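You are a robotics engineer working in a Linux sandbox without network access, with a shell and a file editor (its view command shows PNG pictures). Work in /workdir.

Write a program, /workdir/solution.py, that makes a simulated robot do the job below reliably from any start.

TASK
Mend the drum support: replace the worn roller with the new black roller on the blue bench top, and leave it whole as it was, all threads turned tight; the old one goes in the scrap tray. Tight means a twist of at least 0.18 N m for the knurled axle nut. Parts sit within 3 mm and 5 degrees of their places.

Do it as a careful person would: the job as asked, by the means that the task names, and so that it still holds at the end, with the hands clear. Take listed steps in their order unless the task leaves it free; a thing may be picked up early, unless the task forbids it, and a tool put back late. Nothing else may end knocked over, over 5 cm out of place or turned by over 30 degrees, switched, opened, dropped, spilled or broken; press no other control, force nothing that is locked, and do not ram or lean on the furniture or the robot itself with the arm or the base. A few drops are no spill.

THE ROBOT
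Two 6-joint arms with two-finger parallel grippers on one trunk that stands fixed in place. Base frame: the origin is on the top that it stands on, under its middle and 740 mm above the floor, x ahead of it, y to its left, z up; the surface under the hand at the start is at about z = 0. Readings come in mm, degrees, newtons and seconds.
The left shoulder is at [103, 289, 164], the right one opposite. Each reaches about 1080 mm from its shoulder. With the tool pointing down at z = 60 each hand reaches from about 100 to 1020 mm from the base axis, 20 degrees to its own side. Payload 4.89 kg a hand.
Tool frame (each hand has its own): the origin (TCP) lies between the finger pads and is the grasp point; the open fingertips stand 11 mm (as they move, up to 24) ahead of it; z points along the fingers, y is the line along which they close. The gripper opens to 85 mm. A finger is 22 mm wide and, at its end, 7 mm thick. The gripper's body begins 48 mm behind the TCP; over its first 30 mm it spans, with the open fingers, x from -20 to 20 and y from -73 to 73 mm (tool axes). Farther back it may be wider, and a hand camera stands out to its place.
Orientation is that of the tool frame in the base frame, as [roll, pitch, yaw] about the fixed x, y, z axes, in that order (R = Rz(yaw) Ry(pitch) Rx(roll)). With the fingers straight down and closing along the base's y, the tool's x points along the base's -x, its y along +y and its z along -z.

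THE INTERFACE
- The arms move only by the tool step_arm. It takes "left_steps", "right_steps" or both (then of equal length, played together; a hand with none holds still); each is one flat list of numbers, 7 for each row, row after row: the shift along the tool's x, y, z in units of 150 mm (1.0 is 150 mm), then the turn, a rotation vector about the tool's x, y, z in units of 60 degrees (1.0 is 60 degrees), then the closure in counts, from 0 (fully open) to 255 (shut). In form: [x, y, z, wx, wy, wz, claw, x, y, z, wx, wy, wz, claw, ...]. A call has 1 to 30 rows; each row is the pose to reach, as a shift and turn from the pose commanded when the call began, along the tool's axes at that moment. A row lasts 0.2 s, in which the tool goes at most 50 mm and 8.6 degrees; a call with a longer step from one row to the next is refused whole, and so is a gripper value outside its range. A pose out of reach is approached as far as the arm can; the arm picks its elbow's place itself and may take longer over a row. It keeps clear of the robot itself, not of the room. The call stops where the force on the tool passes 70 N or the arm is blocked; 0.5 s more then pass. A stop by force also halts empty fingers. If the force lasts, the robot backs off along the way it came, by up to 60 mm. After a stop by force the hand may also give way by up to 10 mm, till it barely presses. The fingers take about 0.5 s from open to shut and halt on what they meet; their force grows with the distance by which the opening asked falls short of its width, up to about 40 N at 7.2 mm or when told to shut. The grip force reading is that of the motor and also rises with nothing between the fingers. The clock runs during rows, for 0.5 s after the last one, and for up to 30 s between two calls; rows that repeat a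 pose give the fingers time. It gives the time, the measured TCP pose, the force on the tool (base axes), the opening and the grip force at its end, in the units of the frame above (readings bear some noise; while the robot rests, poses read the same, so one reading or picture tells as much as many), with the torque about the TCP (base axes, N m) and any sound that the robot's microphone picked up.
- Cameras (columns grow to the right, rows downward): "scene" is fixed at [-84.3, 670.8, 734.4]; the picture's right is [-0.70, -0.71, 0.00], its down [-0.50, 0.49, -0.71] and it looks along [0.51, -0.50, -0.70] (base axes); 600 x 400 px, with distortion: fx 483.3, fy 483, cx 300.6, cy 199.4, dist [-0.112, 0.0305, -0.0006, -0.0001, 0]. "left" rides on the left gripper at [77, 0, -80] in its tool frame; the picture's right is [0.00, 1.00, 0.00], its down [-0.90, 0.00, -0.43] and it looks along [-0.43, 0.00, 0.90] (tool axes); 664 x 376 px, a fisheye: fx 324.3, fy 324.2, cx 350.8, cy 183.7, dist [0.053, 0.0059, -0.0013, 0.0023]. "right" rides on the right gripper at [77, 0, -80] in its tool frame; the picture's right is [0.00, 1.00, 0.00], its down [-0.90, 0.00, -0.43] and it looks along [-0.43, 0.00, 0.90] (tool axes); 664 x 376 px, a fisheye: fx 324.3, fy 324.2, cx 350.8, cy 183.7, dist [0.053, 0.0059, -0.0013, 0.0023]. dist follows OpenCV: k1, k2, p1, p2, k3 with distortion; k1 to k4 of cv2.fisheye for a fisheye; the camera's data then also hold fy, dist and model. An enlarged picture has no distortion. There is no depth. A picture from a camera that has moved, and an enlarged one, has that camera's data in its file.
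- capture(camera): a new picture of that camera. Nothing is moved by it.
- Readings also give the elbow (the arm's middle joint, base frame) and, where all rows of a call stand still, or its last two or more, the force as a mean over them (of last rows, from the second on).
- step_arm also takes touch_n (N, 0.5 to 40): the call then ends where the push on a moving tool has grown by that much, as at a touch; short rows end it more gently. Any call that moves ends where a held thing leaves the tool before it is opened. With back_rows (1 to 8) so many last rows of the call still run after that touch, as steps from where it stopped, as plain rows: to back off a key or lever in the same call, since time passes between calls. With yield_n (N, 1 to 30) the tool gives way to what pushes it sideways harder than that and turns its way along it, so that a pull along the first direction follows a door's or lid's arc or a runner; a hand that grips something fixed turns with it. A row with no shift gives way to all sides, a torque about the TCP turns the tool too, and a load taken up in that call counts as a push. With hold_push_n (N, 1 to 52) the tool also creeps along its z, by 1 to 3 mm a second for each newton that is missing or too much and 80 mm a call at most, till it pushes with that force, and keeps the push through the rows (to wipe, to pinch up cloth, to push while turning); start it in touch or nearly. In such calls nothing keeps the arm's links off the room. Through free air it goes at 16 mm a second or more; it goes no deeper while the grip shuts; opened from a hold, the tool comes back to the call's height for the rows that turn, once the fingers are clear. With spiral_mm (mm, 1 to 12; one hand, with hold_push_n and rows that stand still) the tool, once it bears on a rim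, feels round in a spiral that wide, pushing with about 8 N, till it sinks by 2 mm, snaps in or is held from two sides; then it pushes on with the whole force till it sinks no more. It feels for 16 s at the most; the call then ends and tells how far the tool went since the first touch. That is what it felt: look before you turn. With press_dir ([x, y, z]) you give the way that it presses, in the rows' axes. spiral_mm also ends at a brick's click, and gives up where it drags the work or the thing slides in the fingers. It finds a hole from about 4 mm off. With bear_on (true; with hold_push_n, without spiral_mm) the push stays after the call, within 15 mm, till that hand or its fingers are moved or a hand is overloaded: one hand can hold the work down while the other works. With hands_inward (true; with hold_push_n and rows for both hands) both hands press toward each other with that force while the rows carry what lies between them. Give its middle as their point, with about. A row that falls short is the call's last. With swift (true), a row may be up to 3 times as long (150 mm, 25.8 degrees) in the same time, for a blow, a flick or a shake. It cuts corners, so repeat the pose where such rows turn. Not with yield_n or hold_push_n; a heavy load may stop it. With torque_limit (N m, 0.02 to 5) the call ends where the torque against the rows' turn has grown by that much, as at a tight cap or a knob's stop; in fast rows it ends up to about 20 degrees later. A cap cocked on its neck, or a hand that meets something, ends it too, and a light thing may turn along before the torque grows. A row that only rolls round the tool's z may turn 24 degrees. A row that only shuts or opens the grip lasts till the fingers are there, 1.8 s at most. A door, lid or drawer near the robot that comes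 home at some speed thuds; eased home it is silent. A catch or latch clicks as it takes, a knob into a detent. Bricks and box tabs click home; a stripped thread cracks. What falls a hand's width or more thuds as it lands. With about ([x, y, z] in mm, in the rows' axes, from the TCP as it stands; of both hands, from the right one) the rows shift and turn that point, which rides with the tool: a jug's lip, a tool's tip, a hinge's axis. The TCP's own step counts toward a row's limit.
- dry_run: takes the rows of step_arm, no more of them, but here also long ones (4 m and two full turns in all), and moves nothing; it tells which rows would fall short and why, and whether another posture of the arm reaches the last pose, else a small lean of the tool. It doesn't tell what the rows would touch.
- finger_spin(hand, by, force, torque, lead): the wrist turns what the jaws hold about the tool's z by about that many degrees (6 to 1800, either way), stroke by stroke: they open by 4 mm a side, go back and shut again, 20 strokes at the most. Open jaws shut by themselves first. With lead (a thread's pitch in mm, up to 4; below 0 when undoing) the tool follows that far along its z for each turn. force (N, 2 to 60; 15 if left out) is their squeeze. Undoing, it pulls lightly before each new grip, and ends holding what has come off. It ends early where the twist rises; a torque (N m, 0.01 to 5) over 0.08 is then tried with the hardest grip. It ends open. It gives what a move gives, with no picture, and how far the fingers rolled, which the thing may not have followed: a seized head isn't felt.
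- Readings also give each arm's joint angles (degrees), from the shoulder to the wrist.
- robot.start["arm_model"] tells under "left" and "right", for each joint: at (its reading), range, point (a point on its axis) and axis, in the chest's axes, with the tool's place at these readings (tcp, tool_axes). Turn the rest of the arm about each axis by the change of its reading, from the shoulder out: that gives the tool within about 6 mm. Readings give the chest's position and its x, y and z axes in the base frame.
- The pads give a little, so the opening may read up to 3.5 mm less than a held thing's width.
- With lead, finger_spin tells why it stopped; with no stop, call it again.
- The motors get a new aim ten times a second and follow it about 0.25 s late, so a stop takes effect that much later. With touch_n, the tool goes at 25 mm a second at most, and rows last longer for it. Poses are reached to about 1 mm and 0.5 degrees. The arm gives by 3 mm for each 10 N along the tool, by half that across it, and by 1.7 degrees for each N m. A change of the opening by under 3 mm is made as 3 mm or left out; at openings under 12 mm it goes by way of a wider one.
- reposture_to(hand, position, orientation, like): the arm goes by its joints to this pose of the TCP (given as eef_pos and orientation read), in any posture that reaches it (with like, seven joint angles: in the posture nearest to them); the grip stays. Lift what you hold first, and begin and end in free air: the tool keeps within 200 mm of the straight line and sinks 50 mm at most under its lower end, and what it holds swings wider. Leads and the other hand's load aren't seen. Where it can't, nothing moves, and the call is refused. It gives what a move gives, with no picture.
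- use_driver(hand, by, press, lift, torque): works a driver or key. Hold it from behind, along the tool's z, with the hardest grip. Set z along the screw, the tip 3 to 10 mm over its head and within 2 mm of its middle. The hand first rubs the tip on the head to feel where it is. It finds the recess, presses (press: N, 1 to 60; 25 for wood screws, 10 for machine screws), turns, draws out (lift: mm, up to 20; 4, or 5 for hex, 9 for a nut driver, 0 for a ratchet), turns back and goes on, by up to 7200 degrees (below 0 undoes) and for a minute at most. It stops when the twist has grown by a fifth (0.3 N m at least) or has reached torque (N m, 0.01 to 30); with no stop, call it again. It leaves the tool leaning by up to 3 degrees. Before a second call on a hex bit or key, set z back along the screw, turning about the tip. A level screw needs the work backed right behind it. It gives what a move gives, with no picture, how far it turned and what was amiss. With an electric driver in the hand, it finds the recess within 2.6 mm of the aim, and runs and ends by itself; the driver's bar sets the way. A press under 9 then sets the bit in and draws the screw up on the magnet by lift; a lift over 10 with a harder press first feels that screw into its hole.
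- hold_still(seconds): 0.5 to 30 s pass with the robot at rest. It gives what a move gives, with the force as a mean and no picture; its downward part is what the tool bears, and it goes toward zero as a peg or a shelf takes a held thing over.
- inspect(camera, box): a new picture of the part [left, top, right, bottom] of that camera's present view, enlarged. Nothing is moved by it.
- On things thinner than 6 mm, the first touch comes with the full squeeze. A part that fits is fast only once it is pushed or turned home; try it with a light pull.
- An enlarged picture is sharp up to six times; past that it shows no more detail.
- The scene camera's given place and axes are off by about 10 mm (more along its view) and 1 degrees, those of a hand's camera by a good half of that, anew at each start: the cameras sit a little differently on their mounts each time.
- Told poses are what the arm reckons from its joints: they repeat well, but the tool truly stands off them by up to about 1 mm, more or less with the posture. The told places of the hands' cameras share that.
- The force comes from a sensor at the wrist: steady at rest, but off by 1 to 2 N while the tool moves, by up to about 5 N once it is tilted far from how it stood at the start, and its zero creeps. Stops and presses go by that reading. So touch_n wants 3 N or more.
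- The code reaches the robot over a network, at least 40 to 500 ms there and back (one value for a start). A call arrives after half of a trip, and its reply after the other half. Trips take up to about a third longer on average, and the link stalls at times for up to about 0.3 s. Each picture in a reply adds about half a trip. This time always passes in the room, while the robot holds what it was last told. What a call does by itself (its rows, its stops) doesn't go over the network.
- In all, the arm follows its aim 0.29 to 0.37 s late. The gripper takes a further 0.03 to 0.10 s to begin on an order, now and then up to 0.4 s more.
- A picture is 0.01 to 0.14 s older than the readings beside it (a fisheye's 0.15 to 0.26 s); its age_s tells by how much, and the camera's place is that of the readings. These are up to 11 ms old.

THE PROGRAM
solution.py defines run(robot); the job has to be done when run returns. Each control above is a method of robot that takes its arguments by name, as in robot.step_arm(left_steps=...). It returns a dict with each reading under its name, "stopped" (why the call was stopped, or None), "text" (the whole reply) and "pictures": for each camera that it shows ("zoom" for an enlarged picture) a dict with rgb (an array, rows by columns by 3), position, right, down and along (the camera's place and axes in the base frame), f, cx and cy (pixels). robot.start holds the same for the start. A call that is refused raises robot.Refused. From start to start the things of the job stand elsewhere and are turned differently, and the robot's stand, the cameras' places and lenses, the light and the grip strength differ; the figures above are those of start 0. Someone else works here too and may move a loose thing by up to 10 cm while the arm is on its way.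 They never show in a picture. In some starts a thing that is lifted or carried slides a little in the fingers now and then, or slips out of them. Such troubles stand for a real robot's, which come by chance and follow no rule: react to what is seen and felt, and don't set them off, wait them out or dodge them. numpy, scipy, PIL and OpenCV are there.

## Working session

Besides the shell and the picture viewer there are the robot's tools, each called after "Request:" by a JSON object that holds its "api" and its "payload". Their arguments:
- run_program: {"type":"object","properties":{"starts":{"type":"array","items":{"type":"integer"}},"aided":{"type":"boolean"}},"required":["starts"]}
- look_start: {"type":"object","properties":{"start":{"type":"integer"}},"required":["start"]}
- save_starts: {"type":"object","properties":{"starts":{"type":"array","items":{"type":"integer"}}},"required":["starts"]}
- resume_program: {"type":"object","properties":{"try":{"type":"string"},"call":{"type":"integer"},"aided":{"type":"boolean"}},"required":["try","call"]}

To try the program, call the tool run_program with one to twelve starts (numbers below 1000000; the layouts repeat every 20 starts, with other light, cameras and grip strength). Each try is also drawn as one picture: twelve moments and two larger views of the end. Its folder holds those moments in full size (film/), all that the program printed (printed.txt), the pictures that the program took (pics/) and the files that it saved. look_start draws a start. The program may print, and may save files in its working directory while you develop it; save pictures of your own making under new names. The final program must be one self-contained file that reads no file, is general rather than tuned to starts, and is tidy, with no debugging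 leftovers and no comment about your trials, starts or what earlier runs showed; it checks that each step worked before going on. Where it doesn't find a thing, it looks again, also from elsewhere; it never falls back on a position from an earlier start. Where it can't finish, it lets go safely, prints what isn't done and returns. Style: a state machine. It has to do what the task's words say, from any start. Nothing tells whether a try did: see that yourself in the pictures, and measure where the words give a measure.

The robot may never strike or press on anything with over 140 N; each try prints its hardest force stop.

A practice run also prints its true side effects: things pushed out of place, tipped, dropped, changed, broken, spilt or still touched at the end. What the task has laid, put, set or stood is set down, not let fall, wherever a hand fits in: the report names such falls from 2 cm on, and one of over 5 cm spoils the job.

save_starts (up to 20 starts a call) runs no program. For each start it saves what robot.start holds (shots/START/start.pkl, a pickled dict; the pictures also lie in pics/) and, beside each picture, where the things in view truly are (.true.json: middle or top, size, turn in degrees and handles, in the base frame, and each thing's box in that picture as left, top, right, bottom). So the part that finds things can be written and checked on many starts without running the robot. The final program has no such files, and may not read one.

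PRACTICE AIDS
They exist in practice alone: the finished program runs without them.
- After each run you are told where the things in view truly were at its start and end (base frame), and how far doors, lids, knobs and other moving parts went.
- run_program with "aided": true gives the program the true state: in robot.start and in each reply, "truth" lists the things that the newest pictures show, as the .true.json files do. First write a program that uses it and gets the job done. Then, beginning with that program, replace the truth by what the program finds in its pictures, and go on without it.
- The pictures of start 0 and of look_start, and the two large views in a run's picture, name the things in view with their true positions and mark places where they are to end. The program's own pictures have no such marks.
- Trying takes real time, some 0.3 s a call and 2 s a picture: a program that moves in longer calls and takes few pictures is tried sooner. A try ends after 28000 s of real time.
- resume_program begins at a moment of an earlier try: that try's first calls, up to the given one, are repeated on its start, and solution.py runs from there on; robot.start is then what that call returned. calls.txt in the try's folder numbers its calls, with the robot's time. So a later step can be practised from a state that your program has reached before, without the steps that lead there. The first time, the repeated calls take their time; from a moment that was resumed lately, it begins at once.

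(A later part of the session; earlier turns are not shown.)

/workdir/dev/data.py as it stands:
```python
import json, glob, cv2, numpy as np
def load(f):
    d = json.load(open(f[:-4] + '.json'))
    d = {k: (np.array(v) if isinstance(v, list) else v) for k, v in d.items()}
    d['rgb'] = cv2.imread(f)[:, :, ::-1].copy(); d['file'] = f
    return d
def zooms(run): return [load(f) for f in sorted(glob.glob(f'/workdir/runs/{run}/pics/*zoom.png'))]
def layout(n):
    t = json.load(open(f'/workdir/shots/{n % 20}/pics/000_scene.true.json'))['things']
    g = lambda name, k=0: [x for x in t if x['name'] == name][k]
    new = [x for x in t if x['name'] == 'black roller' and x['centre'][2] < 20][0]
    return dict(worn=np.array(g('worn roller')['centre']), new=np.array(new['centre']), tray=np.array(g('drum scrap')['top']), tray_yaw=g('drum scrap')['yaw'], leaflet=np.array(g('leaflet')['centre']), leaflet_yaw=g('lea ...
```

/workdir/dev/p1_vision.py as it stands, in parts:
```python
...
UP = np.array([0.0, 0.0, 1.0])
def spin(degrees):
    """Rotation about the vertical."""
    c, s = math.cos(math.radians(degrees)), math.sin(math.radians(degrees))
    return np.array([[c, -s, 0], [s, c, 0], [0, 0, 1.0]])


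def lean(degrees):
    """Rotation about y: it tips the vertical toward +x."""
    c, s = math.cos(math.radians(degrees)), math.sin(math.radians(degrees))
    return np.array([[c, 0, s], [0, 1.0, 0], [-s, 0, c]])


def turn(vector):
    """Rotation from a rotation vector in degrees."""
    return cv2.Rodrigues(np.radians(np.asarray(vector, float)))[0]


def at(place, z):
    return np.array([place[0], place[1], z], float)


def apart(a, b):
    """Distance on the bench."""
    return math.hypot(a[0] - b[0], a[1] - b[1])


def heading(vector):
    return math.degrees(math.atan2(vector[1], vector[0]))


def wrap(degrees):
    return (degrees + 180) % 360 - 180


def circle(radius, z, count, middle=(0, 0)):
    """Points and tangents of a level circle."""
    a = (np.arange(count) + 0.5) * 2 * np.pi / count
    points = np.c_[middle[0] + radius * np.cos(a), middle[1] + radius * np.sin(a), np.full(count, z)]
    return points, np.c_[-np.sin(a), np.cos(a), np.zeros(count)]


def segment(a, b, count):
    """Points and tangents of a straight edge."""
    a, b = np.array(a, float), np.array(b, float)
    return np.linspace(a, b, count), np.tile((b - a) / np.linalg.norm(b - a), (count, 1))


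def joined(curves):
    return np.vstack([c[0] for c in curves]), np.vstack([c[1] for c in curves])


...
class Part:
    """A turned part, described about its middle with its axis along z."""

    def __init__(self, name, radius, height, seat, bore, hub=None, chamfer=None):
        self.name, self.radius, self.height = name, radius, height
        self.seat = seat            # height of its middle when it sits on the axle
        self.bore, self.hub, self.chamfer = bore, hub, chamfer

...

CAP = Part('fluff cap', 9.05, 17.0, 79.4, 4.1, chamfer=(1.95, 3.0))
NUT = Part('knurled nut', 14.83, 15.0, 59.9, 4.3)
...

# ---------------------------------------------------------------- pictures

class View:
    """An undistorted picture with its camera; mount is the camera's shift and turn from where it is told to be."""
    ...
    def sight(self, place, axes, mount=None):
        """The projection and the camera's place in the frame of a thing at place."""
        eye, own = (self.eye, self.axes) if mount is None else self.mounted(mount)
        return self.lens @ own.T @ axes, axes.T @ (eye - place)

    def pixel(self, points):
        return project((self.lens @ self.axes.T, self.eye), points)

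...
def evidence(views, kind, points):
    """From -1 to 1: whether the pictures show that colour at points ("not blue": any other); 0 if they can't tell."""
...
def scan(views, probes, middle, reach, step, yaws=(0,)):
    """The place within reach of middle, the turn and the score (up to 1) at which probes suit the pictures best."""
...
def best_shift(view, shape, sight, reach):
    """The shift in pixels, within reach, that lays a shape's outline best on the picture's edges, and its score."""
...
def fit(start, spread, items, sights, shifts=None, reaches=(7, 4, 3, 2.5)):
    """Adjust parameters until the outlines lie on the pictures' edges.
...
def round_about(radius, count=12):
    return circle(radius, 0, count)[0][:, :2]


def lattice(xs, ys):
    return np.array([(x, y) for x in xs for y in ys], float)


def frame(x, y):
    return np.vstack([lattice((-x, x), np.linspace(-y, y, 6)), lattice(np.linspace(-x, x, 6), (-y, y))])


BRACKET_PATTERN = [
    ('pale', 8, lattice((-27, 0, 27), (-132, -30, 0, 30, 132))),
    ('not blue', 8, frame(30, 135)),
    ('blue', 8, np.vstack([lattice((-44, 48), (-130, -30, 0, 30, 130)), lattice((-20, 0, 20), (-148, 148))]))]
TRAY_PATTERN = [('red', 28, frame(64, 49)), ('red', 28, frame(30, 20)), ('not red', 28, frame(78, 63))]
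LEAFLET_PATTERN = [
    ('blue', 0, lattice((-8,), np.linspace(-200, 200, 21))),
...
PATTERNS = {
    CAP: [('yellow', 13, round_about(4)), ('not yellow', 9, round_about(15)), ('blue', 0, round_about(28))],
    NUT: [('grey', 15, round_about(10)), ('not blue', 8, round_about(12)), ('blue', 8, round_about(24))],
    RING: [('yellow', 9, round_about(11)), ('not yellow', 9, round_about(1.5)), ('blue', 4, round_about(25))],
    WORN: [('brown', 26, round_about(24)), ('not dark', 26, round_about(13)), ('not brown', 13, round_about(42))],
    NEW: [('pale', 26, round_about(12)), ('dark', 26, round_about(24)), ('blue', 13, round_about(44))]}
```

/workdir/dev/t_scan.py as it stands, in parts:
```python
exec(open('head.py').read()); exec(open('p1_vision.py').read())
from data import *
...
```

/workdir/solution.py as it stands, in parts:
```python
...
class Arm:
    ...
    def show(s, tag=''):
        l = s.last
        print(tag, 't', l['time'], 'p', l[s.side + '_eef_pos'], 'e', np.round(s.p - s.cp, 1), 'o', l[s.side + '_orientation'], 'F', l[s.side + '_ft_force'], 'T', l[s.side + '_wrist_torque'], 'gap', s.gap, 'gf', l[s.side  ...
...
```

```bash
cd /workdir/dev; python - <<'E'
from data import *
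for p in zooms('007_start0')[:4]: print({k:v for k,v in p.items() if k!='rgb'})
E
cat /workdir/runs/007_start0/solution.py | sed -n '/^def run/,$p' | head -70; cut -c1-200 /workdir/runs/007_start0/printed.txt | tail -42
```

```text
{'position': array([175.1, 149.1, 216.3]), 'right': array([-0.0034,  1.    ,  0.003 ]), 'down': array([0.9031, 0.0018, 0.4295]), 'along': array([ 0.4294,  0.0041, -0.9031]), 'f': 968.2, 'cx': 334.7, 'cy': 107.3, 'age_s': 0.226, 'file': '/workdir/runs/007_start0/pics/073_zoom.png'}
{'position': array([ 72. ,  68.8, 160.2]), 'right': array([-0.0033,  1.    , -0.0022]), 'down': array([0.8996, 0.0039, 0.4366]), 'along': array([ 4.366e-01, -6.000e-04, -8.996e-01]), 'f': 1290.1, 'cx': 335.3, 'cy': 262.4, 'age_s': 0.242, 'file': '/workdir/runs/007_start0/pics/080_zoom.png'}
{'position': array([173.4, 149. , 215.1]), 'right': array([-3.e-03,  1.e+00, -7.e-04]), 'down': array([0.8995, 0.003 , 0.437 ]), 'along': array([ 4.370e-01,  6.000e-04, -8.995e-01]), 'f': 1296.9, 'cx': 335.3, 'cy': 304.9, 'age_s': 0.224, 'file': '/workdir/runs/007_start0/pics/084_zoom.png'}
{'position': array([173.5, 149.2, 215.4]), 'right': array([-3.1e-03,  1.0e+00, -8.0e-04]), 'down': array([0.8996, 0.0032, 0.4369]), 'along': array([ 4.369e-01,  7.000e-04, -8.996e-01]), 'f': 968.2, 'cx': 334.7, 'cy': 107.3, 'age_s': 0.242, 'file': '/workdir/runs/007_start0/pics/090_zoom.png'}
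def run(robot):
    L = Arm(robot, 'left'); L.last = robot.hold_still(seconds=0.5); L.sync(); L.claw = 255
    A = np.array([251.6, 150, 0])
    up = lambda z, P=A: P + [0, 0, z]
    D = down(0)
    HB = [250, 150, 450, 350]
    def put(P, z, opening):
        L.move(up(135, P), D); L.move(up(z + 5, P), D)
        L.move(up(z - 5, P), D, touch_n=3, step=1.5); L.show('down')
        L.grip(claw_for(opening)); L.move(up(80, P), D); truth(robot, box=[270, 120, 430, 280]); L.move(up(135, P), D)
    L.move(up(135), step=10); L.roll(L.j6 - 31); L.move(up(135), D); truth(robot, box=HB)
    PN, PR, PW = np.array([150., 70, 0]), np.array([230., -100, 0]) * 0 + [340, 160, 0], np.array([340., 60, 0])
    put(PN, 27, 44)
    L.move(up(135), D, claw=claw_for(46)); truth(robot, box=[270, 110, 430, 270])
    L.move(up(68.5), D); L.grip(255); L.show('ring')
    L.move(up(75), D, step=2); L.show('ring up'); L.move(up(135), D, step=15); L.show(); truth(robot, box=HB)
    put(PR, 24.5, 46)
    L.move(up(135), D, claw=claw_for(72)); truth(robot, box=[270, 110, 430, 270])
    L.move(up(44), D); L.grip(255); L.show('roller')
    L.move(up(50), D, step=2); L.show('roller up'); L.move(up(135), D, step=15); L.show(); truth(robot, box=HB)
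    put(PW, 28, 72)
    N = np.array([327., 314, 0])
    L.move(up(135), D); truth(robot, box=[270, 110, 430, 270])
    L.move(up(135, N), D); L.move(up(80, N), D); truth(robot, box=[250, 100, 450, 300])
    L.move(up(28, N), D); L.grip(255); L.show('new'); L.move(up(135, N), D); truth(robot, box=HB)
    L.move(up(135), D); L.move(up(112), D); truth(robot, box=HB); L.show('over')
     roller [327, 314, 13] y-157 t0; ring [251, 150, 48] y-90 t0; nut [251, 150, 117] y-75 t1; cap [150, 140, 9] y-90 t0; roller [251, 150, 29] y-90 t0; bracket [253, 70, 40] y-90 t0
down t 114.9 p [150.8, 70.5, 26.2] e [0. 0. 0.] o [179.9, -0.2, -179.9] F [-0.1, 0.0, 1.1] T [-0.02, -0.05, 0.0] gap 28.9 gf 40.0 j6 53.7 stopped in row 7 (left hand): the force on the tool changed by
     roller [327, 314, 13] y-157 t0; ring [251, 150, 48] y-90 t0; nut [150, 71, 8] y-75 t0; cap [150, 140, 9] y-90 t0; roller [251, 150, 29] y-90 t0; bracket [253, 70, 40] y-90 t0
     roller [327, 314, 13] y-157 t0; ring [251, 150, 48] y-90 t0; nut [150, 71, 8] y-75 t0; cap [150, 140, 9] y-90 t0; roller [251, 150, 29] y-90 t0; bracket [253, 70, 40] y-90 t0
ring t 125.5 p [250.6, 149.7, 69.6] e [-1.  -0.3  1.1] o [180.0, 0.4, -179.9] F [0.5, -0.4, 0.8] T [0.05, 0.05, -0.01] gap 31.9 gf 39.8 j6 31.2  
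ring up t 127.5 p [251.1, 149.6, 75.0] e [-0.5 -0.4  0. ] o [180.0, 0.4, -179.9] F [-0.1, 0.1, -0.5] T [0.02, -0.02, 0.0] gap 31.9 gf 39.2 j6 31.1  
 t 129.3 p [250.6, 149.7, 135.4] e [-1.  -0.3  0.4] o [180.0, 0.3, -179.9] F [0.0, -0.1, -0.6] T [0.0, 0.0, -0.02] gap 31.9 gf 40.2 j6 31.1  
     roller [327, 314, 13] y-157 t0; ring [251, 150, 114] y-90 t1; nut [150, 71, 8] y-75 t0; cap [150, 140, 9] y-90 t0; roller [251, 150, 29] y-90 t0; bracket [253, 70, 40] y-90 t0
down t 135.0 p [339.6, 159.4, 26.2] e [0. 0. 0.] o [180.0, 0.4, -179.9] F [0.0, -0.2, 0.8] T [0.03, -0.01, -0.01] gap 31.9 gf 39.1 j6 22.7 stopped in row 6 (left hand): the force on the tool changed b
     roller [327, 314, 13] y-157 t0; ring [340, 159, 5] y-90 t0; nut [150, 71, 8] y-75 t0; cap [150, 140, 9] y-90 t0; roller [251, 150, 29] y-90 t0; bracket [253, 70, 40] y-90 t0
     roller [327, 314, 13] y-157 t0; ring [340, 159, 5] y-90 t0; nut [150, 71, 8] y-75 t0; cap [150, 140, 9] y-90 t0; roller [251, 150, 29] y-90 t0; bracket [253, 70, 40] y-90 t0
roller t 145.4 p [251.2, 150.1, 44.8] e [-0.4  0.1  0.8] o [-179.9, -0.3, 179.6] F [-0.3, 0.1, 0.8] T [0.01, -0.01, 0.01] gap 56.0 gf 40.0 j6 30.2  
roller up t 147.1 p [251.9, 150.5, 50.4] e [0.3 0.5 0.4] o [-179.9, -0.2, 179.6] F [-0.1, -0.2, -0.1] T [0.01, -0.02, -0.02] gap 56.0 gf 39.5 j6 30.1  
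 t 149.4 p [251.8, 150.2, 135.3] e [0.2 0.2 0.3] o [-179.9, -0.3, 179.6] F [0.1, -0.4, -0.4] T [0.03, 0.0, -0.02] gap 56.0 gf 39.6 j6 30.1  
     roller [327, 314, 13] y-157 t0; ring [340, 159, 5] y-90 t0; nut [150, 71, 8] y-75 t0; cap [150, 140, 9] y-90 t0; roller [251, 150, 120] y-90 t1; bracket [253, 70, 40] y-90 t0
down t 155.3 p [339.8, 60.1, 29.2] e [0. 0. 0.] o [-179.9, -0.3, 179.6] F [-0.1, -0.3, 1.1] T [0.09, 0.0, 0.01] gap 56.0 gf 39.9 j6 34.6 stopped in row 5 (left hand): the force on the tool changed by 
     roller [327, 314, 13] y-157 t0; ring [340, 159, 5] y-90 t0; nut [150, 71, 8] y-75 t0; cap [150, 140, 9] y-90 t0; roller [339, 60, 13] y-90 t0; bracket [253, 70, 40] y-90 t0
     roller [327, 314, 13] y-157 t0; ring [340, 159, 5] y-90 t0; nut [150, 71, 8] y-75 t0; cap [150, 140, 9] y-90 t0; roller [339, 60, 13] y-90 t0; bracket [253, 70, 40] y-90 t0
     roller [327, 314, 13] y-157 t0; ring [340, 159, 5] y-90 t0; nut [150, 71, 8] y-75 t0; cap [150, 140, 9] y-90 t0; roller [339, 60, 13] y-90 t0; bracket [253, 70, 40] y-90 t0
new t 169.8 p [325.9, 313.8, 28.4] e [-1.1 -0.2  0.4] o [179.8, 0.2, -179.9] F [-0.1, -0.4, 0.4] T [0.03, -0.02, 0.0] gap 56.0 gf 40.0 j6 -5.8  
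     roller [327, 313, 120] y-157 t0; ring [340, 159, 5] y-90 t0; nut [150, 71, 8] y-75 t0; cap [150, 140, 9] y-90 t0; roller [339, 60, 13] y-90 t0; bracket [253, 70, 40] y-90 t0
     roller [252, 150, 97] y-157 t0; ring [340, 159, 5] y-90 t0; nut [150, 71, 8] y-75 t0; cap [150, 140, 9] y-90 t0; roller [339, 60, 13] y-90 t0; bracket [253, 70, 40] y-90 t0
over t 175.3 p [251.1, 149.4, 112.3] e [-0.5 -0.6  0.3] o [179.9, 0.2, -179.9] F [0.2, -0.1, 0.2] T [-0.01, 0.03, 0.02] gap 56.0 gf 40.3 j6 31.2  
```

```bash
cd /workdir; cut -c1-420 runs/005_start1/printed.txt | head -24; sed -n '/^def run/,$p' runs/005_start1/solution.py | head -50; grep -h "short by" runs/*/printed.txt | cut -c1-400 | head -3;  grep -h "torque" runs/*/printed.txt | cut -c1-400 | head -3
```

```text
{'stopped': None, 'text': "left hand would fall short: row 2 (row 2: the arm would meet the robot's body; short by 11.0 mm and 0.0 degrees; no clear posture reaches the last pose from here; it does with the tool turned by [0.0, 15.0, 0.0] degrees about the base axes)", 'left hand would fall short': "row 2 (row 2: the arm would meet the robot's body; short by 11.0 mm and 0.0 degrees; no clear posture reaches the last 
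{'stopped': None, 'text': 'every row is in reach', 'every row is in reach': '', 'pictures': {}}
{'stopped': None, 'text': 'right hand would fall short: row 3 (row 3: the arm would meet the other arm; short by 103.0 mm and 0.0 degrees; no clear posture reaches the last pose from here; it does with the tool turned by [0.0, 15.0, 0.0] degrees about the base axes)', 'right hand would fall short': 'row 3 (row 3: the arm would meet the other arm; short by 103.0 mm and 0.0 degrees; no clear posture reaches the last po
  400  b b b b b b . . .
  350  b b b b b . . . .
  300  b b b b b . . . .
  250  b b b b . . . . .
  200  b b b . . . . . .
  150  . . . . . . . . .
  100  . . . . . . . . .
   50  b . . . . . . . .
    0  b b . . . . . . X
  -50  b . . . . . . . X
 -100  . . . . . . . . .
 -150  X . . . . . . X X
 -200  X X . . . . . X X
 -250  X X X X X X X X X
 -300  X X X X X X X X X
 -350  X X X X X X X X X
 -400  X X X X X X X X X
76.52443504333496
def run(robot):
    L = Arm(robot, 'left'); Rr = Arm(robot, 'right')
    D = down(0)
    r = dry(L, [([160, 200, 200], D), ([160, 200, 25], D)])
    print({k: v for k, v in r.items()})
    r = dry(L, [([260, 200, 200], D), ([260, 200, 25], D)])
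    print({k: v for k, v in r.items()})
    r = dry(Rr, [([300, 200, 300], D), ([228, 384, 200], D), ([228, 384, 25], D)])
    print({k: v for k, v in r.items()})
    t0 = time.time()
    for y in range(400, -401, -50):
        s = ''
        for x in range(50, 451, 50):
            r = dry(L, [([350, y * 0.7, 250], D), ([x, y, 150], D), ([x, y, 25], D)])
            t = r['text']
            s += ' .' if 'short' not in t else (' b' if 'body' in t else ' X')
        print('%5d' % y, s)
    print(time.time() - t0)
   >> left hand out of reach, approached as far as the arm can: row 5 (row 5: the arm would meet the robot's body; short by 4.0 mm and 0.0 degrees)
{'stopped': None, 'text': "left hand would fall short: row 2 (row 2: the arm would meet the robot's body; short by 11.0 mm and 0.0 degrees; no clear posture reaches the last pose from here; it does with the tool turned by [0.0, 15.0, 0.0] degrees about the base axes)", 'left hand would fall short': "row 2 (row 2: the arm would meet the robot's body; short by 11.0 mm and 0.0 degrees; no clear postu
{'stopped': None, 'text': 'right hand would fall short: row 3 (row 3: the arm would meet the other arm; short by 103.0 mm and 0.0 degrees; no clear posture reaches the last pose from here; it does with the tool turned by [0.0, 15.0, 0.0] degrees about the base axes)', 'right hand would fall short': 'row 3 (row 3: the arm would meet the other arm; short by 103.0 mm and 0.0 degrees; no clear posture
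left_wrist_torque: [0.02, 0.03, -0.01]
right_wrist_torque: [-0.04, -0.01, 0.0]
dict_keys(['stopped', 'text', 'time', 'left_eef_pos', 'left_orientation', 'left_ft_force', 'left_wrist_torque', 'left_finger_gap', 'left_grasp_force', 'left_joint angles', 'left_elbow', 'right_eef_pos', 'right_orientation', 'right_ft_force', 'right_wrist_torque', 'right_finger_gap', 'right_grasp_force', 'right_joint angles', 'right_elbow', "left joints allow a turn about the tool's z of", 'chest p
```

```bash
cd /workdir/dev; cat > head.py <<'E'
"""Mend the drum support: swap its worn roller for the new one.

The left hand does the work and finds everything with its own camera; the right one waits out of the way.
Job is a state machine: each state is a method that returns the next state. Lengths are mm, angles degrees.
"""
import itertools
import math
from collections import Counter, namedtuple
from functools import cached_property

import cv2
import numpy as np
from scipy.spatial.transform import Rotation

E
cat > p2_hand.py <<'E'


# ---------------------------------------------------------------- the hand and the room that it needs

class Trouble(Exception):
    """A step did not work out as meant."""


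class Slipped(Trouble):
    """The held part has left the fingers."""


class GiveUp(Exception):
    """The job cannot be finished."""


class Pose(namedtuple('Pose', 'place yaw tilt')):
    """A pose of the TCP with a level closing axis. In its axes z runs up the tool and the camera is at -x."""

    @property
    def axes(self):
        return spin(self.yaw) @ lean(self.tilt)

    def at_height(self, z):
        return Pose(at(self.place, z), self.yaw, self.tilt)

    def raised(self, rise):
        return self.at_height(self.place[2] + rise)

    def toward(self, goal, step, degrees=8):
        """Evenly spaced poses up to goal."""
        turning = abs(goal.yaw - self.yaw) + abs(goal.tilt - self.tilt)
        count = max(1, math.ceil(np.linalg.norm(goal.place - self.place) / step), math.ceil(turning / degrees))
        return [Pose(*(a + (b - a) * k / count for a, b in zip(self, goal))) for k in range(1, count + 1)]


class Block:
    """An upright obstacle: a rectangle widened by radius, with a top that may slope along its x."""

    def __init__(self, place, top, radius=0.0, half=(0, 0), yaw=0.0, slope=0.0):
        self.place, self.top, self.radius, self.half, self.yaw, self.slope = at(place, 0), top, radius, half, yaw, slope

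    def distance(self, points):
        own = (points - self.place) @ spin(self.yaw)
        beside = np.linalg.norm(np.maximum(np.abs(own[:, :2]) - self.half, 0), axis=1) - self.radius
        return np.maximum(beside, (own[:, 2] - self.top - self.slope * own[:, 0]) / math.hypot(1, self.slope))


def fingertip(gap):
    """How far the fingertips stand ahead of the TCP."""
    return np.interp(gap, (18, 30, 56, 85), (24.4, 23.6, 19.9, 11.0))


def hull(gap):
    """Points on the gripper and its camera, in a pose's axes."""
    tip, half, wide = -fingertip(gap), gap / 2, np.interp(gap, (30, 85), (66, 74))
    boxes = [((-97, -37), (-14, 14), (80, 114)), ((30, 53), (-25, 25), (80, 120)), ((-38, 38), (-38, 38), (92, 190))]
    for side in (-1, 1):
        boxes += [((-11, 11), (side * half, side * (half + 7)), (tip, tip + 7)),
                  ((-12, 12), (side * half, side * (half + 14)), (tip + 7, 15)),
                  ((-18, 18), (side * half, side * (half + 14 + wide) / 2), (15, 33)),
                  ((-20, 20), (side * 15, side * wide), (33, 92))]
    return np.vstack([list(itertools.product(*(np.linspace(a, b, 2 + int(abs(b - a) / 22)) for a, b in box)))
                      for box in boxes])


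class Hand:
    """One arm with its gripper and camera."""
    FLIP = np.diag([-1.0, 1.0, -1.0])       # from a pose's axes to the tool's
    WRIST_RANGE = 165.0

    def __init__(self, robot, side):
        self.robot, self.side, self.sign = robot, side, 1 if side == 'left' else -1
        self.foot = np.array(robot.start['arm_model'][side]['point'][0], float)
        self.lens = robot.start['pictures'][side]
        self.reading, self.opening, self.width = robot.start, 85.0, None
        self.axes = self.read_axes()
        self.eye = self.axes.T @ (np.array(self.lens['position']) - self.place)
        self.eye_axes = self.axes.T @ np.array([self.lens[k] for k in ('right', 'down', 'along')]).T

    def read(self, name):
        return np.array(self.reading[f'{self.side}_{name}'], float)

    def read_axes(self):
        return Rotation.from_euler('xyz', self.read('orientation'), degrees=True).as_matrix() @ self.FLIP

    @property
    def place(self):
        return self.read('eef_pos')

    @property
    def gap(self):
        return float(self.read('finger_gap'))

    @property
    def pose(self):
        """The measured place with the commanded turn; its yaw counts whole turns of the wrist."""
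        rough = self.swing(self.place) + self.sign * self.read('joint angles')[6]
        yaw = rough + wrap(heading(self.axes[:, 1]) - 90 - rough)
        x, _, z = spin(yaw).T @ self.axes[:, 2]
        return Pose(self.place, yaw, math.degrees(math.atan2(x, z)))

    def swing(self, place):
        """The heading of the arm's plane with the wrist over place: the middle of the hand's range of yaw."""
        return heading(place - self.foot) + self.sign * math.degrees(math.asin(134 / max(apart(place, self.foot), 135)))

    def wrist(self, pose):
        """The middles of the wrist's housings."""
        centre = pose.place + 242 * pose.axes[:, 2]
        across = spin(self.swing(centre))[:, 1]
        second = centre - 100 * np.cross(across, pose.axes[:, 2])
        return np.array([centre, second, second + self.sign * 65 * across, second + self.sign * 130 * across])

    def clearance(self, poses, gap, blocks):
        """The least distance from the hand and wrist, at these poses, to the blocks."""
        own = hull(gap)
        if self.width:
            own = np.vstack([own, circle(self.width / 2, -29, 12)[0]])
        points = np.vstack([pose.place + own @ pose.axes.T for pose in poses])
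        wrists = np.vstack([self.wrist(pose) for pose in poses])
        return min([999] + [min(block.distance(points).min(), block.distance(wrists).min() - 45) for block in blocks])

    def rows(self, poses):
        tool = self.axes @ self.FLIP
        return [[*tool.T @ (pose.place - self.place) / 150,
                 *Rotation.from_matrix(tool.T @ pose.axes @ self.FLIP).as_rotvec(degrees=True) / 60] for pose in poses]

    def steps(self, rows):
        claw = 255 * (85 - self.opening) / 85
        return {f'{self.side}_steps': [float(value) for row in rows for value in (*row, claw)]}

    def reaches(self, goals):
        """Whether the arm can go through these poses, one after the other."""
        poses = [pose for a, b in zip([self.pose] + goals, goals) for pose in a.toward(b, 400, 90)]
        return 'short' not in self.robot.dry_run(**self.steps(self.rows(poses)))['text']

    def play(self, rows, **options):
        """One call of step_arm; returns whether it was stopped."""
        self.reading = self.robot.step_arm(**self.steps(rows), **options)
        dbg_call(self, rows, options)  #dbg
        self.axes = self.axes @ self.FLIP @ turn(60 * np.array(rows[-1][3:])) @ self.FLIP
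        if Rotation.from_matrix(self.axes.T @ self.read_axes()).magnitude() > math.radians(1.2):
            self.axes = self.read_axes()
        if self.width and self.gap < self.width - 3.5:
            self.width = None
            raise Slipped('it slipped out of the fingers')
        if 'short by' in self.reading['text'] or (self.reading['stopped'] and not options):
            raise Trouble('the arm was held up on its way')
        return bool(self.reading['stopped'])

    def move(self, goal, step=36.0, **options):
        """Go straight to goal, step mm a row; returns whether a touch ended it."""
        poses = self.pose.toward(goal, step)
        count = math.ceil(len(poses) / 22)
        for k in range(count):
            some = poses[k * len(poses) // count:(k + 1) * len(poses) // count]
            if self.play(self.rows(some + some[-1:]), **options):
                return True
        return False

    def roll(self, degrees, rise=0.0, **options):
        """Turn about the tool, anticlockwise from above, while rising; returns whether it was stopped."""
        count = max(1, math.ceil(abs(degrees) / 23))
        return self.play([[0, 0, -rise * k / count / 150, 0, 0, -degrees * k / count / 60]
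                          for k in range(1, count + 1)], **options)

    def stay(self, count=1, **options):
        return self.play([[0] * 6] * count, **options)

    def open(self, gap):
        self.opening, self.width = gap, None
        self.stay()

    def grip(self, width):
        """Shut the fingers; returns whether they hold something of that width."""
        self.opening = 0.0
        self.stay()
        if abs(self.gap - width) < 2.5:
            self.width = self.gap
        return self.width is not None

    def look(self, half, point=None):
        """An undistorted picture, half radians to each side of point or of the camera's axis."""
        middle = np.array([self.lens['cx'], self.lens['cy']])
        if point is not None:
            x, y, z = self.eye_axes.T @ (self.axes.T @ (point - self.place) - self.eye)
            middle = middle + self.lens['f'] * np.array([math.atan2(x, z), math.atan2(y, z)])
        size = self.lens['rgb'].shape[1::-1]
        box = np.clip([middle - half * self.lens['f'], middle + half * self.lens['f']], 0, size)
        return self.robot.inspect(camera=self.side, box=[int(v) for v in box.ravel()])['pictures']['zoom']
E
cat > p3_job.py <<'E'


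# ---------------------------------------------------------------- the job

HOVER = 135.0           # height of the TCP for looking and carrying
AXLE_TIP = 80.0
TRAY_FLOOR = 4.0
PITCH, THREAD_TURNS = 1.25, 6.0
TIGHT = 0.32            # N m
WIDE, CLOSE = 0.8, 0.43
WAITING = Pose(np.array([300.0, -200.0, 650.0]), 0, 0)
VANTAGES = [Pose(np.array(place, float), yaw, tilt) for place, yaw, tilt in (
    ((350, 190, 380), 0, 12), ((360, -30, 360), 0, 12), ((480, 300, 380), 0, 12), ((470, -170, 340), 0, 0),
    ((330, 330, 330), 0, 20), ((400, 100, 360), -90, 12), ((400, 0, 340), 80, 0), ((560, 50, 400), 0, 25))]
DISMANTLED, MENDED = [], [NEW, RING, NUT, CAP]

Spot = namedtuple('Spot', 'place yaw')
Grip = namedtuple('Grip', 'offset pitch')       # a held part's middle and lean, in the hand's axes


class Job:
    def __init__(self, robot):
        self.hand, self.other = Hand(robot, 'left'), Hand(robot, 'right')
        self.mount, self.calibrated = np.zeros(6), False
        self.overview = []                      # the wide pictures of the last survey
        self.plate = self.axle = self.tray = self.leaflet = None
        self.stack = [WORN, RING, NUT, CAP]     # what is on the axle, from the bottom up
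        self.loose = {NEW: None}                # where the parts on the bench are
        self.part = None                        # the part being worked on
        self.grip = None
        self.scrapped = False
        self.visits = Counter()

    def run(self):
        state = self.prepare
        try:
            while state:
                self.visits[state.__name__, self.part] += 1
                if self.visits[state.__name__, self.part] > 8:
                    raise GiveUp(f'no headway in the step "{state.__name__}"')
                dbg('==', state.__name__, self.part and self.part.name, self.hand.reading['time'])  #dbg
                try:
                    state = state()
                except Trouble as trouble:
                    print(f'{self.part.name if self.part else "Setting up"}: {trouble}.')
                    raise GiveUp('dev')
        except GiveUp as reason:
            print(f'Gave up: {reason}.')

    # ------------------------------------------------------------ seeing

    def view(self, half, point=None):
        return View(self.hand.look(half, point), self.mount)

    def take_stock(self):
        """Find the things of the job in the overview; returns the names of those that do not show."""
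        views = [View(picture, self.mount) for picture in self.overview]

        def best(pattern, step, yaws=(0,)):
            return max((scan([view], pattern, (320, 40), 480, step, yaws) for view in views), key=lambda found: found[2])

        missing = []
        place, yaw, score = best(BRACKET_PATTERN, 4, np.arange(-60, 61, 3))
        dbg('bracket', place, yaw, score)  #dbg
        if score > 0.72:
            ends = {end: place + spin(yaw) @ (0, end * Plate.SPAN / 2, 0) for end in (-1, 1)}
            self.plate = self.plate or Plate(max(ends, key=lambda end: evidence(
                views, 'brown', circle(24, 42, 24, ends[end])[0]).mean()))
            self.axle = Spot(ends[self.plate.end], yaw)
        else:
            missing.append('drum support')
        place, yaw, score = scan(views, LEAFLET_PATTERN, (450, 50), 380, 4, np.arange(-40, 41, 2))
        dbg('leaflet', place, yaw, score)  #dbg
        if score > 0.5:
            self.leaflet = Spot(place, yaw)
        place, yaw, score = best(TRAY_PATTERN, 4, np.arange(-90, 90, 5))
        dbg('tray', place, yaw, score)  #dbg
        if score > 0.75:
            self.tray = Spot(place, yaw)
        elif not self.scrapped:
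            missing.append('scrap tray')
        for part in self.loose:
            place, _, score = best(PATTERNS[part], 3)
            dbg(part.name, place, score)  #dbg
            if score > 0.7:
                self.loose[part] = place
            else:
                missing.append(part.name)
        return missing

    def find_plate(self, view):
        """Measure anew where the axle stands, from the bracket's plate about it."""
        def sights(x):
            return [view.sight(at(x, 0), spin(x[2]))]

        start = [*self.axle.place[:2], self.axle.yaw]
        shift, _ = best_shift(view, self.plate, sights(start)[0], 60)
        x, (share,) = fit(start, (15, 15, 4), [(view, self.plate)], sights, [shift])
        dbg('plate', x, share)  #dbg
        if share < 0.4:
            raise Trouble('the bracket is not where it was')
        self.axle = Spot(at(x, 0), x[2])

    def find_standing(self, view, part, place, floor=0.0):
        """The exact place of a part that stands near place, or None."""
        rough, _, score = scan([view], [(kind, z + floor, points) for kind, z, points in PATTERNS[part]], place, 60, 1.5)

        def sights(x):
            return [view.sight(at(x, floor + part.height / 2), np.eye(3))]

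        shift, _ = best_shift(view, part, sights(rough)[0], 20)
        x, (share,) = fit(rough[:2], (8, 8), [(view, part)], sights, [shift])
        dbg('standing', part.name, rough, score, x, share)  #dbg
        return at(x, 0) if score > 0.5 and share > 0.4 else None

    def find_on_axle(self, view, part):
        """The height of a part's middle on the axle, or None."""
        def sights(x):
            return [view.sight(x, np.eye(3))]

        heights = np.arange(part.seat - 2, AXLE_TIP + part.height / 2 + 2, 1.0)
        scores = [best_shift(view, part, sights(at(self.axle.place, z))[0], 2)[1] for z in heights]
        x, (share,) = fit(at(self.axle.place, heights[np.argmax(scores)]), (0.5, 0.5, 3), [(view, part)], sights)
        dbg('on axle', part.name, x - at(self.axle.place, part.seat), max(scores), share)  #dbg
        return x[2] if share > 0.4 else None

    def find_grip(self, view):
        """How the held part sits in the fingers, or None."""
        pose = self.hand.pose

        def sights(x):
            return [view.sight(pose.place + pose.axes @ x[:3], pose.axes @ lean(x[3]))]

        start = [*self.grip.offset, self.grip.pitch]
        shift, _ = best_shift(view, self.part, sights(start)[0], 50)
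        x, (share,) = fit(start, (6, 1, 3, 8), [(view, self.part)], sights, [shift], (10, 7, 4, 3, 2.5))
        dbg('grip', self.part.name, x, share, 'vs axle', (pose.place + pose.axes @ x[:3] - self.axle.place)[:2])  #dbg
        return Grip(x[:3], x[3]) if share > 0.35 else None

    # ------------------------------------------------------------ finding the way

    def blocks(self, with_stack=True):
        """All that the hand has to keep clear of, but for the part being worked on."""
        blocks = [Block(place, part.height, part.radius) for part, place in self.loose.items()
                  if place is not None and part is not self.part]
        if self.leaflet:
            place, yaw = self.leaflet
            blocks.append(Block(place + spin(yaw) @ (97, 0, 0), 135, half=(100, 214), yaw=yaw, slope=1.37))
        if self.tray:
            place, yaw = self.tray
            for middle, half in (((68, 0), (3, 55)), ((0, 53), (70, 3))):
                blocks += [Block(place + side * spin(yaw) @ at(middle, 0), 29, half=half, yaw=yaw) for side in (-1, 1)]
        if self.axle:
            place, yaw = self.axle
            span = spin(yaw) @ (0, -self.plate.end * Plate.SPAN, 0)
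            blocks.append(Block(place + span / 2, 20 if with_stack else 8, half=(37, 140), yaw=yaw))
            for axle in [place + span] + [place] * with_stack:
                blocks += [Block(axle, 43, 28), Block(axle, 68, 16), Block(axle, 89, 9)]
        return blocks

    def routes(self, goal):
        """Ways to goal that keep clear of everything, the plainest first."""
        here, blocks = self.hand.pose, self.blocks()
        for rise in (0, 70, 140, 210):
            z = max(here.place[2], goal.place[2], HOVER - 2) + rise
            a, b = here.at_height(z), goal.at_height(z)
            ways = [[a, b], [a, Pose(a.place, b.yaw, b.tilt), b], [a, Pose(b.place, a.yaw, a.tilt), b]]
            for way in [[]] * (rise == 0 and here.place[2] > HOVER - 5) + ways:
                stops = [here] + way + [goal]
                legs = [(p, q) for p, q in zip(stops, stops[1:]) if len(p.toward(q, 3, 1)) > 1 or q is goal]
                poses = [pose for p, q in legs for pose in p.toward(q, 25, 15) if pose.place[2] > HOVER - 5]
                if self.hand.clearance(poses + [goal], max(self.hand.opening, self.hand.gap), blocks) > 10:
                    yield [q for _, q in legs]

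    def travel(self, goal, then=()):
        """Go to goal if there is a way, and the poses in then are in reach from it; returns whether it went."""
        for route in itertools.islice(self.routes(goal), 0, 6, 2):
            if self.hand.reaches(route + list(then)):
                for pose in route:
                    self.hand.move(pose)
                return True
        return False

    def holds(self, middle, part, yaws, tilts, with_stack=True):
        """Poses in which the open fingers fit round a part with its middle there, the best first."""
        hand, blocks, ranked = self.hand, self.blocks(with_stack), []
        for (yaw, cost), tilt in itertools.product(yaws, tilts):
            pose = Pose(middle + part.depth * spin(yaw) @ lean(tilt) @ UP, yaw, tilt)
            pose = pose.raised(max(0, 1.5 - (pose.place + hull(2 * part.radius) @ pose.axes.T)[:, 2].min()))
            wrist = hand.wrist(pose)[0]
            if abs(yaw - hand.swing(wrist)) < hand.WRIST_RANGE and apart(wrist, hand.foot) > 250:
                room = hand.clearance([pose, pose.raised(40), pose.at_height(HOVER)], part.opening, blocks)
                cramped = 12 * max(0, 14 - room) + 3 * max(0, 275 - apart(wrist, hand.foot))
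                if room > 2:
                    ranked.append((cost + cramped + (150 + 3 * abs(tilt)) * bool(tilt), pose))
        return [pose for _, pose in sorted(ranked, key=lambda entry: entry[0])]

    def hover_for(self, poses, limit=24):
        """Go to hover over the first of the poses that is in reach, and return it; None if there is none."""
        for pose in poses[:limit]:
            if self.hand.reaches([pose.at_height(250), pose]) and self.travel(pose.at_height(HOVER), [pose]):
                dbg('hover for', *pose)  #dbg
                return pose
        return None

    def any_yaw(self):
        """Turns of the hand, each with a cost."""
        return [(yaw, abs(yaw) / 2) for yaw in range(-240, 181, 15)]

    def over_axle(self):
        """Hover over the axle and look at it."""
        yaw = self.axle.yaw
        if not any(self.travel(Pose(at(self.axle.place, HOVER), yaw + aside, 0)) for aside in (0, -30, 30)):
            raise Trouble('the axle is out of reach')
        view = self.view(CLOSE, at(self.axle.place, 75))
        self.find_plate(view)
        return view

    def lower(self, goal):
        """Feel the way down to goal with nothing expected in between; the last stretch corrects the aim."""
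        for pose in (goal.raised(8), goal):
            if self.hand.move(pose, touch_n=5):
                raise Trouble('the hand met something on its way down')

    def carrying(self, middle, yaw):
        """The pose that puts the held part upright with its middle there."""
        pose = Pose(middle, yaw, -self.grip.pitch)
        return Pose(middle - pose.axes @ self.grip.offset, pose.yaw, pose.tilt)

    def take(self, pose, middle):
        """Go down round the part and grip it."""
        self.lower(pose)
        if not self.hand.grip(2 * self.part.radius):
            raise Trouble('the fingers did not find it')
        self.grip = Grip(pose.axes.T @ (middle - self.hand.place), -pose.tilt)

    def set_down(self, pose):
        """Lower the held part till it stands, about at pose, then let go and rise."""
        self.lower(pose.raised(5))
        if not self.hand.move(pose.raised(-6), 1.5, touch_n=3):
            raise Trouble('it met nothing to stand on')
        dbg('set down', self.hand.place - pose.place)  #dbg
        self.hand.open(self.part.opening)
        self.hand.move(self.hand.pose.at_height(HOVER), 25)

    # ------------------------------------------------------------ states: getting ready

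    def prepare(self):
        for hand in (self.other, self.hand):
            hand.move(Pose(at(hand.place, 400), 0, 0))
        self.other.move(WAITING)
        return self.survey

    def survey(self):
        """Look over the bench, from more places as long as something is missing."""
        self.overview, missing = [], ['bench']
        for vantage in VANTAGES:
            if self.travel(vantage):
                self.overview.append(self.hand.look(WIDE))
                missing = self.take_stock() if len(self.overview) > 1 else missing
            if not missing:
                return self.choose if self.calibrated else self.calibrate
        raise GiveUp('could not find the ' + ' and the '.join(missing))

    def calibrate(self):
        """Learn how the camera sits on the hand, from views of the worn roller's cap and plate from several sides."""
        place, yaw = self.axle
        views = []
        for pose in [Pose(at(place + spin(yaw) @ (0, -45, 0), 215), yaw, 0)] + [
                Pose(at(place, HOVER), yaw + aside, 0) for aside in (-100, 70, 0)]:
            if self.travel(pose):
                views.append(self.view(CLOSE, at(place, 60)))
        if len(views) < 3:
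            raise Trouble('the axle is out of reach')
        items = [(view, shape) for shape in (CAP, self.plate) for view in views]

        def sights(x):
            return [view.sight(at(x[6:8], CAP.seat * (shape is CAP)), spin(x[8]), x[:6]) for view, shape in items]

        start, spread = [*self.mount, *place[:2], yaw], (6, 6, 6, 0.7, 0.7, 0.7, 15, 15, 4)
        caps = [scan([view], SEATED_CAP_PATTERN, place, 45, 1)[0] for view in views]
        shifts = [view.pixel(at(cap, 84)) - view.pixel(at(place, 84)) for view, cap in zip(views, caps)]
        rough, _ = fit(start, spread, items[:len(views)], sights, shifts, ())
        shifts = [best_shift(view, shape, sight, 30 if shape is CAP else 60)[0] for (view, shape), sight in zip(items, sights(rough))]
        x, shares = fit(rough, spread, items, sights, shifts, (10, 7, 4, 3, 2.5))
        dbg('calibrated', rough, x, np.array(shares))  #dbg
        if np.median(shares) < 0.5 or min(shares) < 0.25:
            raise Trouble('the views of the axle do not agree')
        self.mount, self.calibrated = x[:6], True
        self.take_stock()
        self.axle = Spot(at(x[6:8], 0), x[8])
        return self.choose

    def choose(self):
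        """Settle which part is next."""
        if self.stack != MENDED[:len(self.stack)]:
            self.part = self.stack[-1]
            return self.take_off
        if self.scrapped and self.stack == MENDED:
            return self.finish
        self.part = MENDED[len(self.stack)] if self.scrapped else WORN
        return self.pick_up

    # ------------------------------------------------------------ states: taking apart

    def take_off(self):
        """Grip the topmost part on the axle."""
        part, hand = self.part, self.hand
        hand.opening = part.opening
        height = self.find_on_axle(self.over_axle(), part)
        if height is None:
            raise Trouble('it does not show on the axle')
        middle = at(self.axle.place, part.seat if abs(height - part.seat) < 2 else height)
        if part is NUT:
            hand.roll(hand.swing(hand.place) - hand.WRIST_RANGE - hand.pose.yaw)
        self.take(Pose(middle + part.depth * UP, hand.pose.yaw, 0), middle)
        return self.unscrew if part is NUT else self.lift_off

    def regrip(self, end):
        """Take the nut anew with the wrist at one end of its range."""
        hand = self.hand
        hand.open(NUT.opening)
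        hand.roll(hand.swing(hand.place) + end * hand.WRIST_RANGE - hand.pose.yaw)
        if not hand.grip(2 * NUT.radius):
            raise Trouble('the fingers did not find it')

    def unscrew(self):
        hand, stroke = self.hand, 2 * self.hand.WRIST_RANGE
        for _ in range(12):
            hand.roll(stroke, PITCH * stroke / 360)
            if hand.place[2] - NUT.depth > NUT.seat + PITCH * (THREAD_TURNS - 0.5):
                held = hand.pose
                if not hand.move(held.raised(5), 1, touch_n=3):
                    return self.lift_off
                hand.move(held)
            self.regrip(-1)
        raise Trouble('it does not come off the thread')

    def lift_off(self):
        """Draw the gripped part off the axle."""
        hand = self.hand
        hand.move(hand.pose.raised(8), 1.5, touch_n=20)
        dbg('lifted', hand.read('ft_force'))  #dbg
        if hand.move(hand.pose.at_height(HOVER), touch_n=5):
            raise Trouble('it sticks on the axle')
        self.stack.pop()
        view = self.view(CLOSE, at(self.axle.place, 75))
        self.find_plate(view)  #dbg
        self.grip = self.find_grip(view) or self.grip
        return self.scrap if self.part is WORN else self.park

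    def park(self):
        """Stand the held part on a free spot of the bench."""
        part, hand = self.part, self.hand
        views = [View(picture, self.mount) for picture in self.overview]
        spots = np.array([self.axle.place + at(shift, 10) for shift in lattice(*[np.arange(-300, 301, 20)] * 2)])
        spots = spots[np.min([block.distance(spots) for block in self.blocks()], 0) > part.radius + 42]
        for spot in sorted(spots, key=lambda spot: apart(spot, self.axle.place - (40, 0, 0))):
            bare = evidence(views, 'blue', np.vstack([circle(radius, 0, 12, spot)[0] for radius in (15, 40)])).mean()
            if bare > 0.8 and apart(spot, hand.foot) > 280 and apart(spot, (0, 0)) > 170:
                middle = at(spot, part.height / 2)
                poses = self.holds(middle, part, self.any_yaw(), [0])[:2]
                pose = self.hover_for([self.carrying(middle, pose.yaw) for pose in poses])
                if pose:
                    self.set_down(pose)
                    self.loose[part] = at(spot, 0)
                    return self.choose
        raise GiveUp(f'there is no free spot for the {part.name}')

    def scrap(self):
        """Stand the worn roller in the tray."""
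        def hover():
            middle = at(self.tray.place, TRAY_FLOOR + WORN.height / 2)
            pose = self.hover_for(self.holds(middle, WORN, self.any_yaw(), (0, -15, 15, -25, 25)), 40)
            if not pose:
                raise Trouble('the tray is out of reach')
            return pose

        pose = hover()
        place, yaw, score = scan([self.view(WIDE)], TRAY_SIDES_PATTERN, self.tray.place, 130, 2, np.arange(-90, 90, 3))
        dbg('tray', place, yaw, score)  #dbg
        self.set_down(self.carrying(at(self.tray.place, TRAY_FLOOR + WORN.height / 2), pose.yaw))
        place = self.find_standing(self.view(CLOSE, self.tray.place), WORN, self.tray.place, TRAY_FLOOR)
        self.scrapped = True
        return self.choose

    # ------------------------------------------------------------ states: putting together

    def pick_up(self):
        """Take the part from the bench."""
        part, hand = self.part, self.hand
        hand.opening = part.opening
        middle = at(self.loose[part], part.height / 2)
        pose = self.hover_for(self.holds(middle, part, self.any_yaw(), (0, -15, 15, -25, 25, -35, 35)))
        if not pose:
            raise Trouble('it is out of reach')
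        place = self.find_standing(self.view(CLOSE, middle), part, middle)
        if place is None:
            raise Trouble('it is not where it was')
        self.loose[part] = place
        if apart(place, middle) > 8:
            return self.pick_up
        shift = place - at(middle, 0)
        self.take(Pose(pose.place + shift, pose.yaw, pose.tilt), middle + shift)
        del self.loose[part]
        hand.move(hand.pose.at_height(HOVER), 20)
        if pose.tilt:
            return self.park
        return self.scrap if part is WORN else self.put_on

    def put_on(self):
        """Bring the held part down over the axle till it rests."""
        part, hand = self.part, self.hand
        grip = self.find_grip(self.over_axle())
        if not grip or abs(grip.pitch) > 8:
            raise Trouble('it sits badly')
        self.grip = grip
        yaw = hand.pose.yaw
        rest = part.seat + (PITCH * THREAD_TURNS if part is NUT else 0)
        self.lower(self.carrying(at(self.axle.place, AXLE_TIP + part.height / 2 + 3), yaw))
        goal = self.carrying(at(self.axle.place, rest), yaw)
        touched = hand.move(goal.raised(-3), 2, touch_n=4)
        dbg('put on', touched, hand.place - goal.place)  #dbg
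        if part is CAP:
            return self.press_home
        if hand.place[2] - goal.place[2] > 2.5:
            hand.stay(2, hold_push_n=6, spiral_mm=2)
            dbg('spiral', hand.place - goal.place)  #dbg
        if abs(hand.place[2] - goal.place[2]) > 2.5:
            raise Trouble('it does not go down on the axle')
        if part is NUT:
            return self.screw_on
        return self.let_go

    def screw_on(self):
        hand, stroke = self.hand, 2 * self.hand.WRIST_RANGE
        hand.open(NUT.opening)
        hand.move(Pose(at(self.axle.place, NUT.seat + PITCH * THREAD_TURNS + NUT.depth), hand.pose.yaw, 0))
        for _ in range(10):
            self.regrip(1)
            if hand.roll(-stroke, -PITCH * stroke / 360, torque_limit=0.1):
                return self.tighten
        raise Trouble('it does not run down the thread')

    def tighten(self):
        hand = self.hand
        hand.open(NUT.opening)
        idle = hand.read('wrist_torque')[2]
        self.regrip(1)
        for _ in range(30):
            hand.roll(-4)
            if abs(hand.read('wrist_torque')[2] - idle) > TIGHT:
                return self.let_go
        raise Trouble('it does not come tight')

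    def press_home(self):
        hand = self.hand
        goal = self.carrying(at(self.axle.place, CAP.seat), hand.pose.yaw)
        for force in (10, 20, 25):
            hand.move(hand.pose.at_height(goal.place[2] - 9), 1, touch_n=force)
            dbg('press', force, hand.place - goal.place)  #dbg
            hand.move(hand.pose.raised(0.3 * max(0, hand.read('ft_force')[2])))
        return self.let_go

    def let_go(self):
        """Leave the part on the axle and see that it sits at its place."""
        part, hand = self.part, self.hand
        hand.open(part.opening)
        hand.move(hand.pose.at_height(HOVER), 25)
        hand.roll(self.axle.yaw - hand.pose.yaw)
        self.stack.append(part)
        height = self.find_on_axle(self.over_axle(), part)
        if height is None or abs(height - part.seat) > 2:
            raise Trouble('it does not sit at its place')
        return self.choose

    def finish(self):
        self.hand.move(self.hand.pose.at_height(250))
        print('The drum support is mended.')


def run(robot):
    Job(robot).run()
E
python - <<'E'
s=open('p1_vision.py').read()
s=s.replace('''    def __init__(self, name, radius, height, seat, bore, hub=None, chamfer=None):
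        self.name, self.radius, self.height = name, radius, height
        self.seat = seat            # height of its middle when it sits on the axle
''','''    def __init__(self, name, radius, height, seat, depth, bore, hub=None, chamfer=None):
        self.name, self.radius, self.height = name, radius, height
        self.seat = seat                    # height of its middle when it sits on the axle
        self.depth = depth                  # how far its middle lies ahead of the TCP when it is held
        self.opening = 2 * radius + 14      # of the fingers that come to take it
''')
a=s.index("CAP = Part("); b=s.index("# ---------------------------------------------------------------- pictures")
s=s[:a]+'''CAP = Part('fluff cap', 9.05, 17.0, 79.4, 17.5, 4.1, chamfer=(1.95, 3.0))
NUT = Part('knurled nut', 14.83, 15.0, 59.9, 19.0, 4.3)
RING = Part('keeper ring', 16.0, 9.0, 48.0, 20.5, 4.3)
WORN = Part('worn roller', 28.0, 26.0, 29.0, 13.0, 6.3, hub=19.0)
NEW = Part('new roller', 28.0, 26.0, 29.0, 13.0, 6.3, hub=19.0)


class Plate:
    """The bracket's plate about the worn roller's axle, with x toward the flange; end is the side of its near end."""
    SPAN, END, HALF, TOP = 160.0, 60.0, 35.0, 7.8
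    HOLE_X, HOLE_Y, HOLE_R = 18.05, 47.1, 4.16

    def __init__(self, end=1):
        self.end = end

    def outline(self, _):
        holes = [circle(self.HOLE_R, self.TOP, 28, (x, self.HOLE_Y)) for x in (-self.HOLE_X, self.HOLE_X)]
        front = segment((-self.HALF, -70, self.TOP), (-self.HALF, self.END - 2, self.TOP), 40)
        across = segment((2 - self.HALF, self.END, self.TOP), (self.HALF - 6, self.END, self.TOP), 24)
        return [curve * (1, self.end, 1) for curve in joined(holes + [front, across])]


'''+s[b:]
s=s.replace("LEAFLET_PATTERN = [","""TRAY_SIDES_PATTERN = [('red', 28, frame(64, 49)), ('not red', 28, frame(78, 63))]
SEATED_CAP_PATTERN = [('yellow', 86, round_about(4)), ('not yellow', 82, round_about(14))]
LEAFLET_PATTERN = [""")
open('p1_vision.py','w').write(s)
E
cat > dbg.py <<'E'


np.set_printoptions(precision=2, suppress=True, linewidth=200)
def dbg(*a):
    print('   ', *[round(float(v), 2) if isinstance(v, (float, np.floating)) else v for v in a])
def dbg_call(h, rows, options):
    r = h.reading
    extra = ' | '.join(l for l in r['text'].split('\n') if not l.startswith(('left_', 'right_', 'chest', 'time', 'left joints', 'right joints', 'stopped')))
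    st = (r['stopped'] or '').replace('the force on the tool changed by as much as was asked', 'TOUCH').replace("; the commanded pose now lies on the row's line, as far along as the tool got", '')
    print('        . t%.1f n%d %s p%s o%s F%s T%s g%.1f j%.0f %s %s' % (r['time'], len(rows), options or '', h.place, h.read('orientation'), h.read('ft_force'), h.read('wrist_torque'), h.gap, h.read('joint angles')[6], st[:200], extra[:400]))
E
cat > build.py <<'E'
import sys, re
parts = [open(f'/workdir/dev/{f}.py').read() for f in ('head', 'p1_vision', 'p2_hand', 'p3_job')]
src = parts[0] + '\n' + ''.join(parts[1:])
if 'final' in sys.argv:
    src = ''.join(l for l in src.splitlines(True) if '#dbg' not in l)
else:
    src += open('/workdir/dev/dbg.py').read()
    for extra in sys.argv[1:]: src += '\n\n' + open(f'/workdir/dev/{extra}').read()
compile(src, 'solution.py', 'exec')
open('/workdir/solution.py', 'w').write(src); print(len(src.splitlines()), 'lines')
E
python build.py
```

```text
1016 lines
```

```bash
cd /workdir/dev; cat >> dbg.py <<'E'
_look = Hand.look
class _Spy:
    def __init__(s, r): s.r = r; s.Refused = r.Refused; s.start = r.start; s.seen = {}
    def __getattr__(s, k): return getattr(s.r, k)
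    def dry_run(s, **k):
        r = s.r.dry_run(**k)
        if 'short' in r['text']: print('        ? ' + r['text'][10:150])
        return r
    def inspect(s, **k):
        r = s.r.inspect(**k)
        out = []
        for t in r.get('truth', []):
            if t['name'] == 'drum scrap': continue
            d = '%s %s y%d t%d' % (t['name'], [round(v, 1) for v in t.get('centre', t.get('top'))], t['yaw'], t.get('tilt') or 0)
            if d not in s.seen: out.append(d)
            s.seen[d] = 1
        print('        # picture', '; '.join(out))
        return r
_run = run
def run(robot): _run(_Spy(robot))
E
python build.py
```

```text
1036 lines
```

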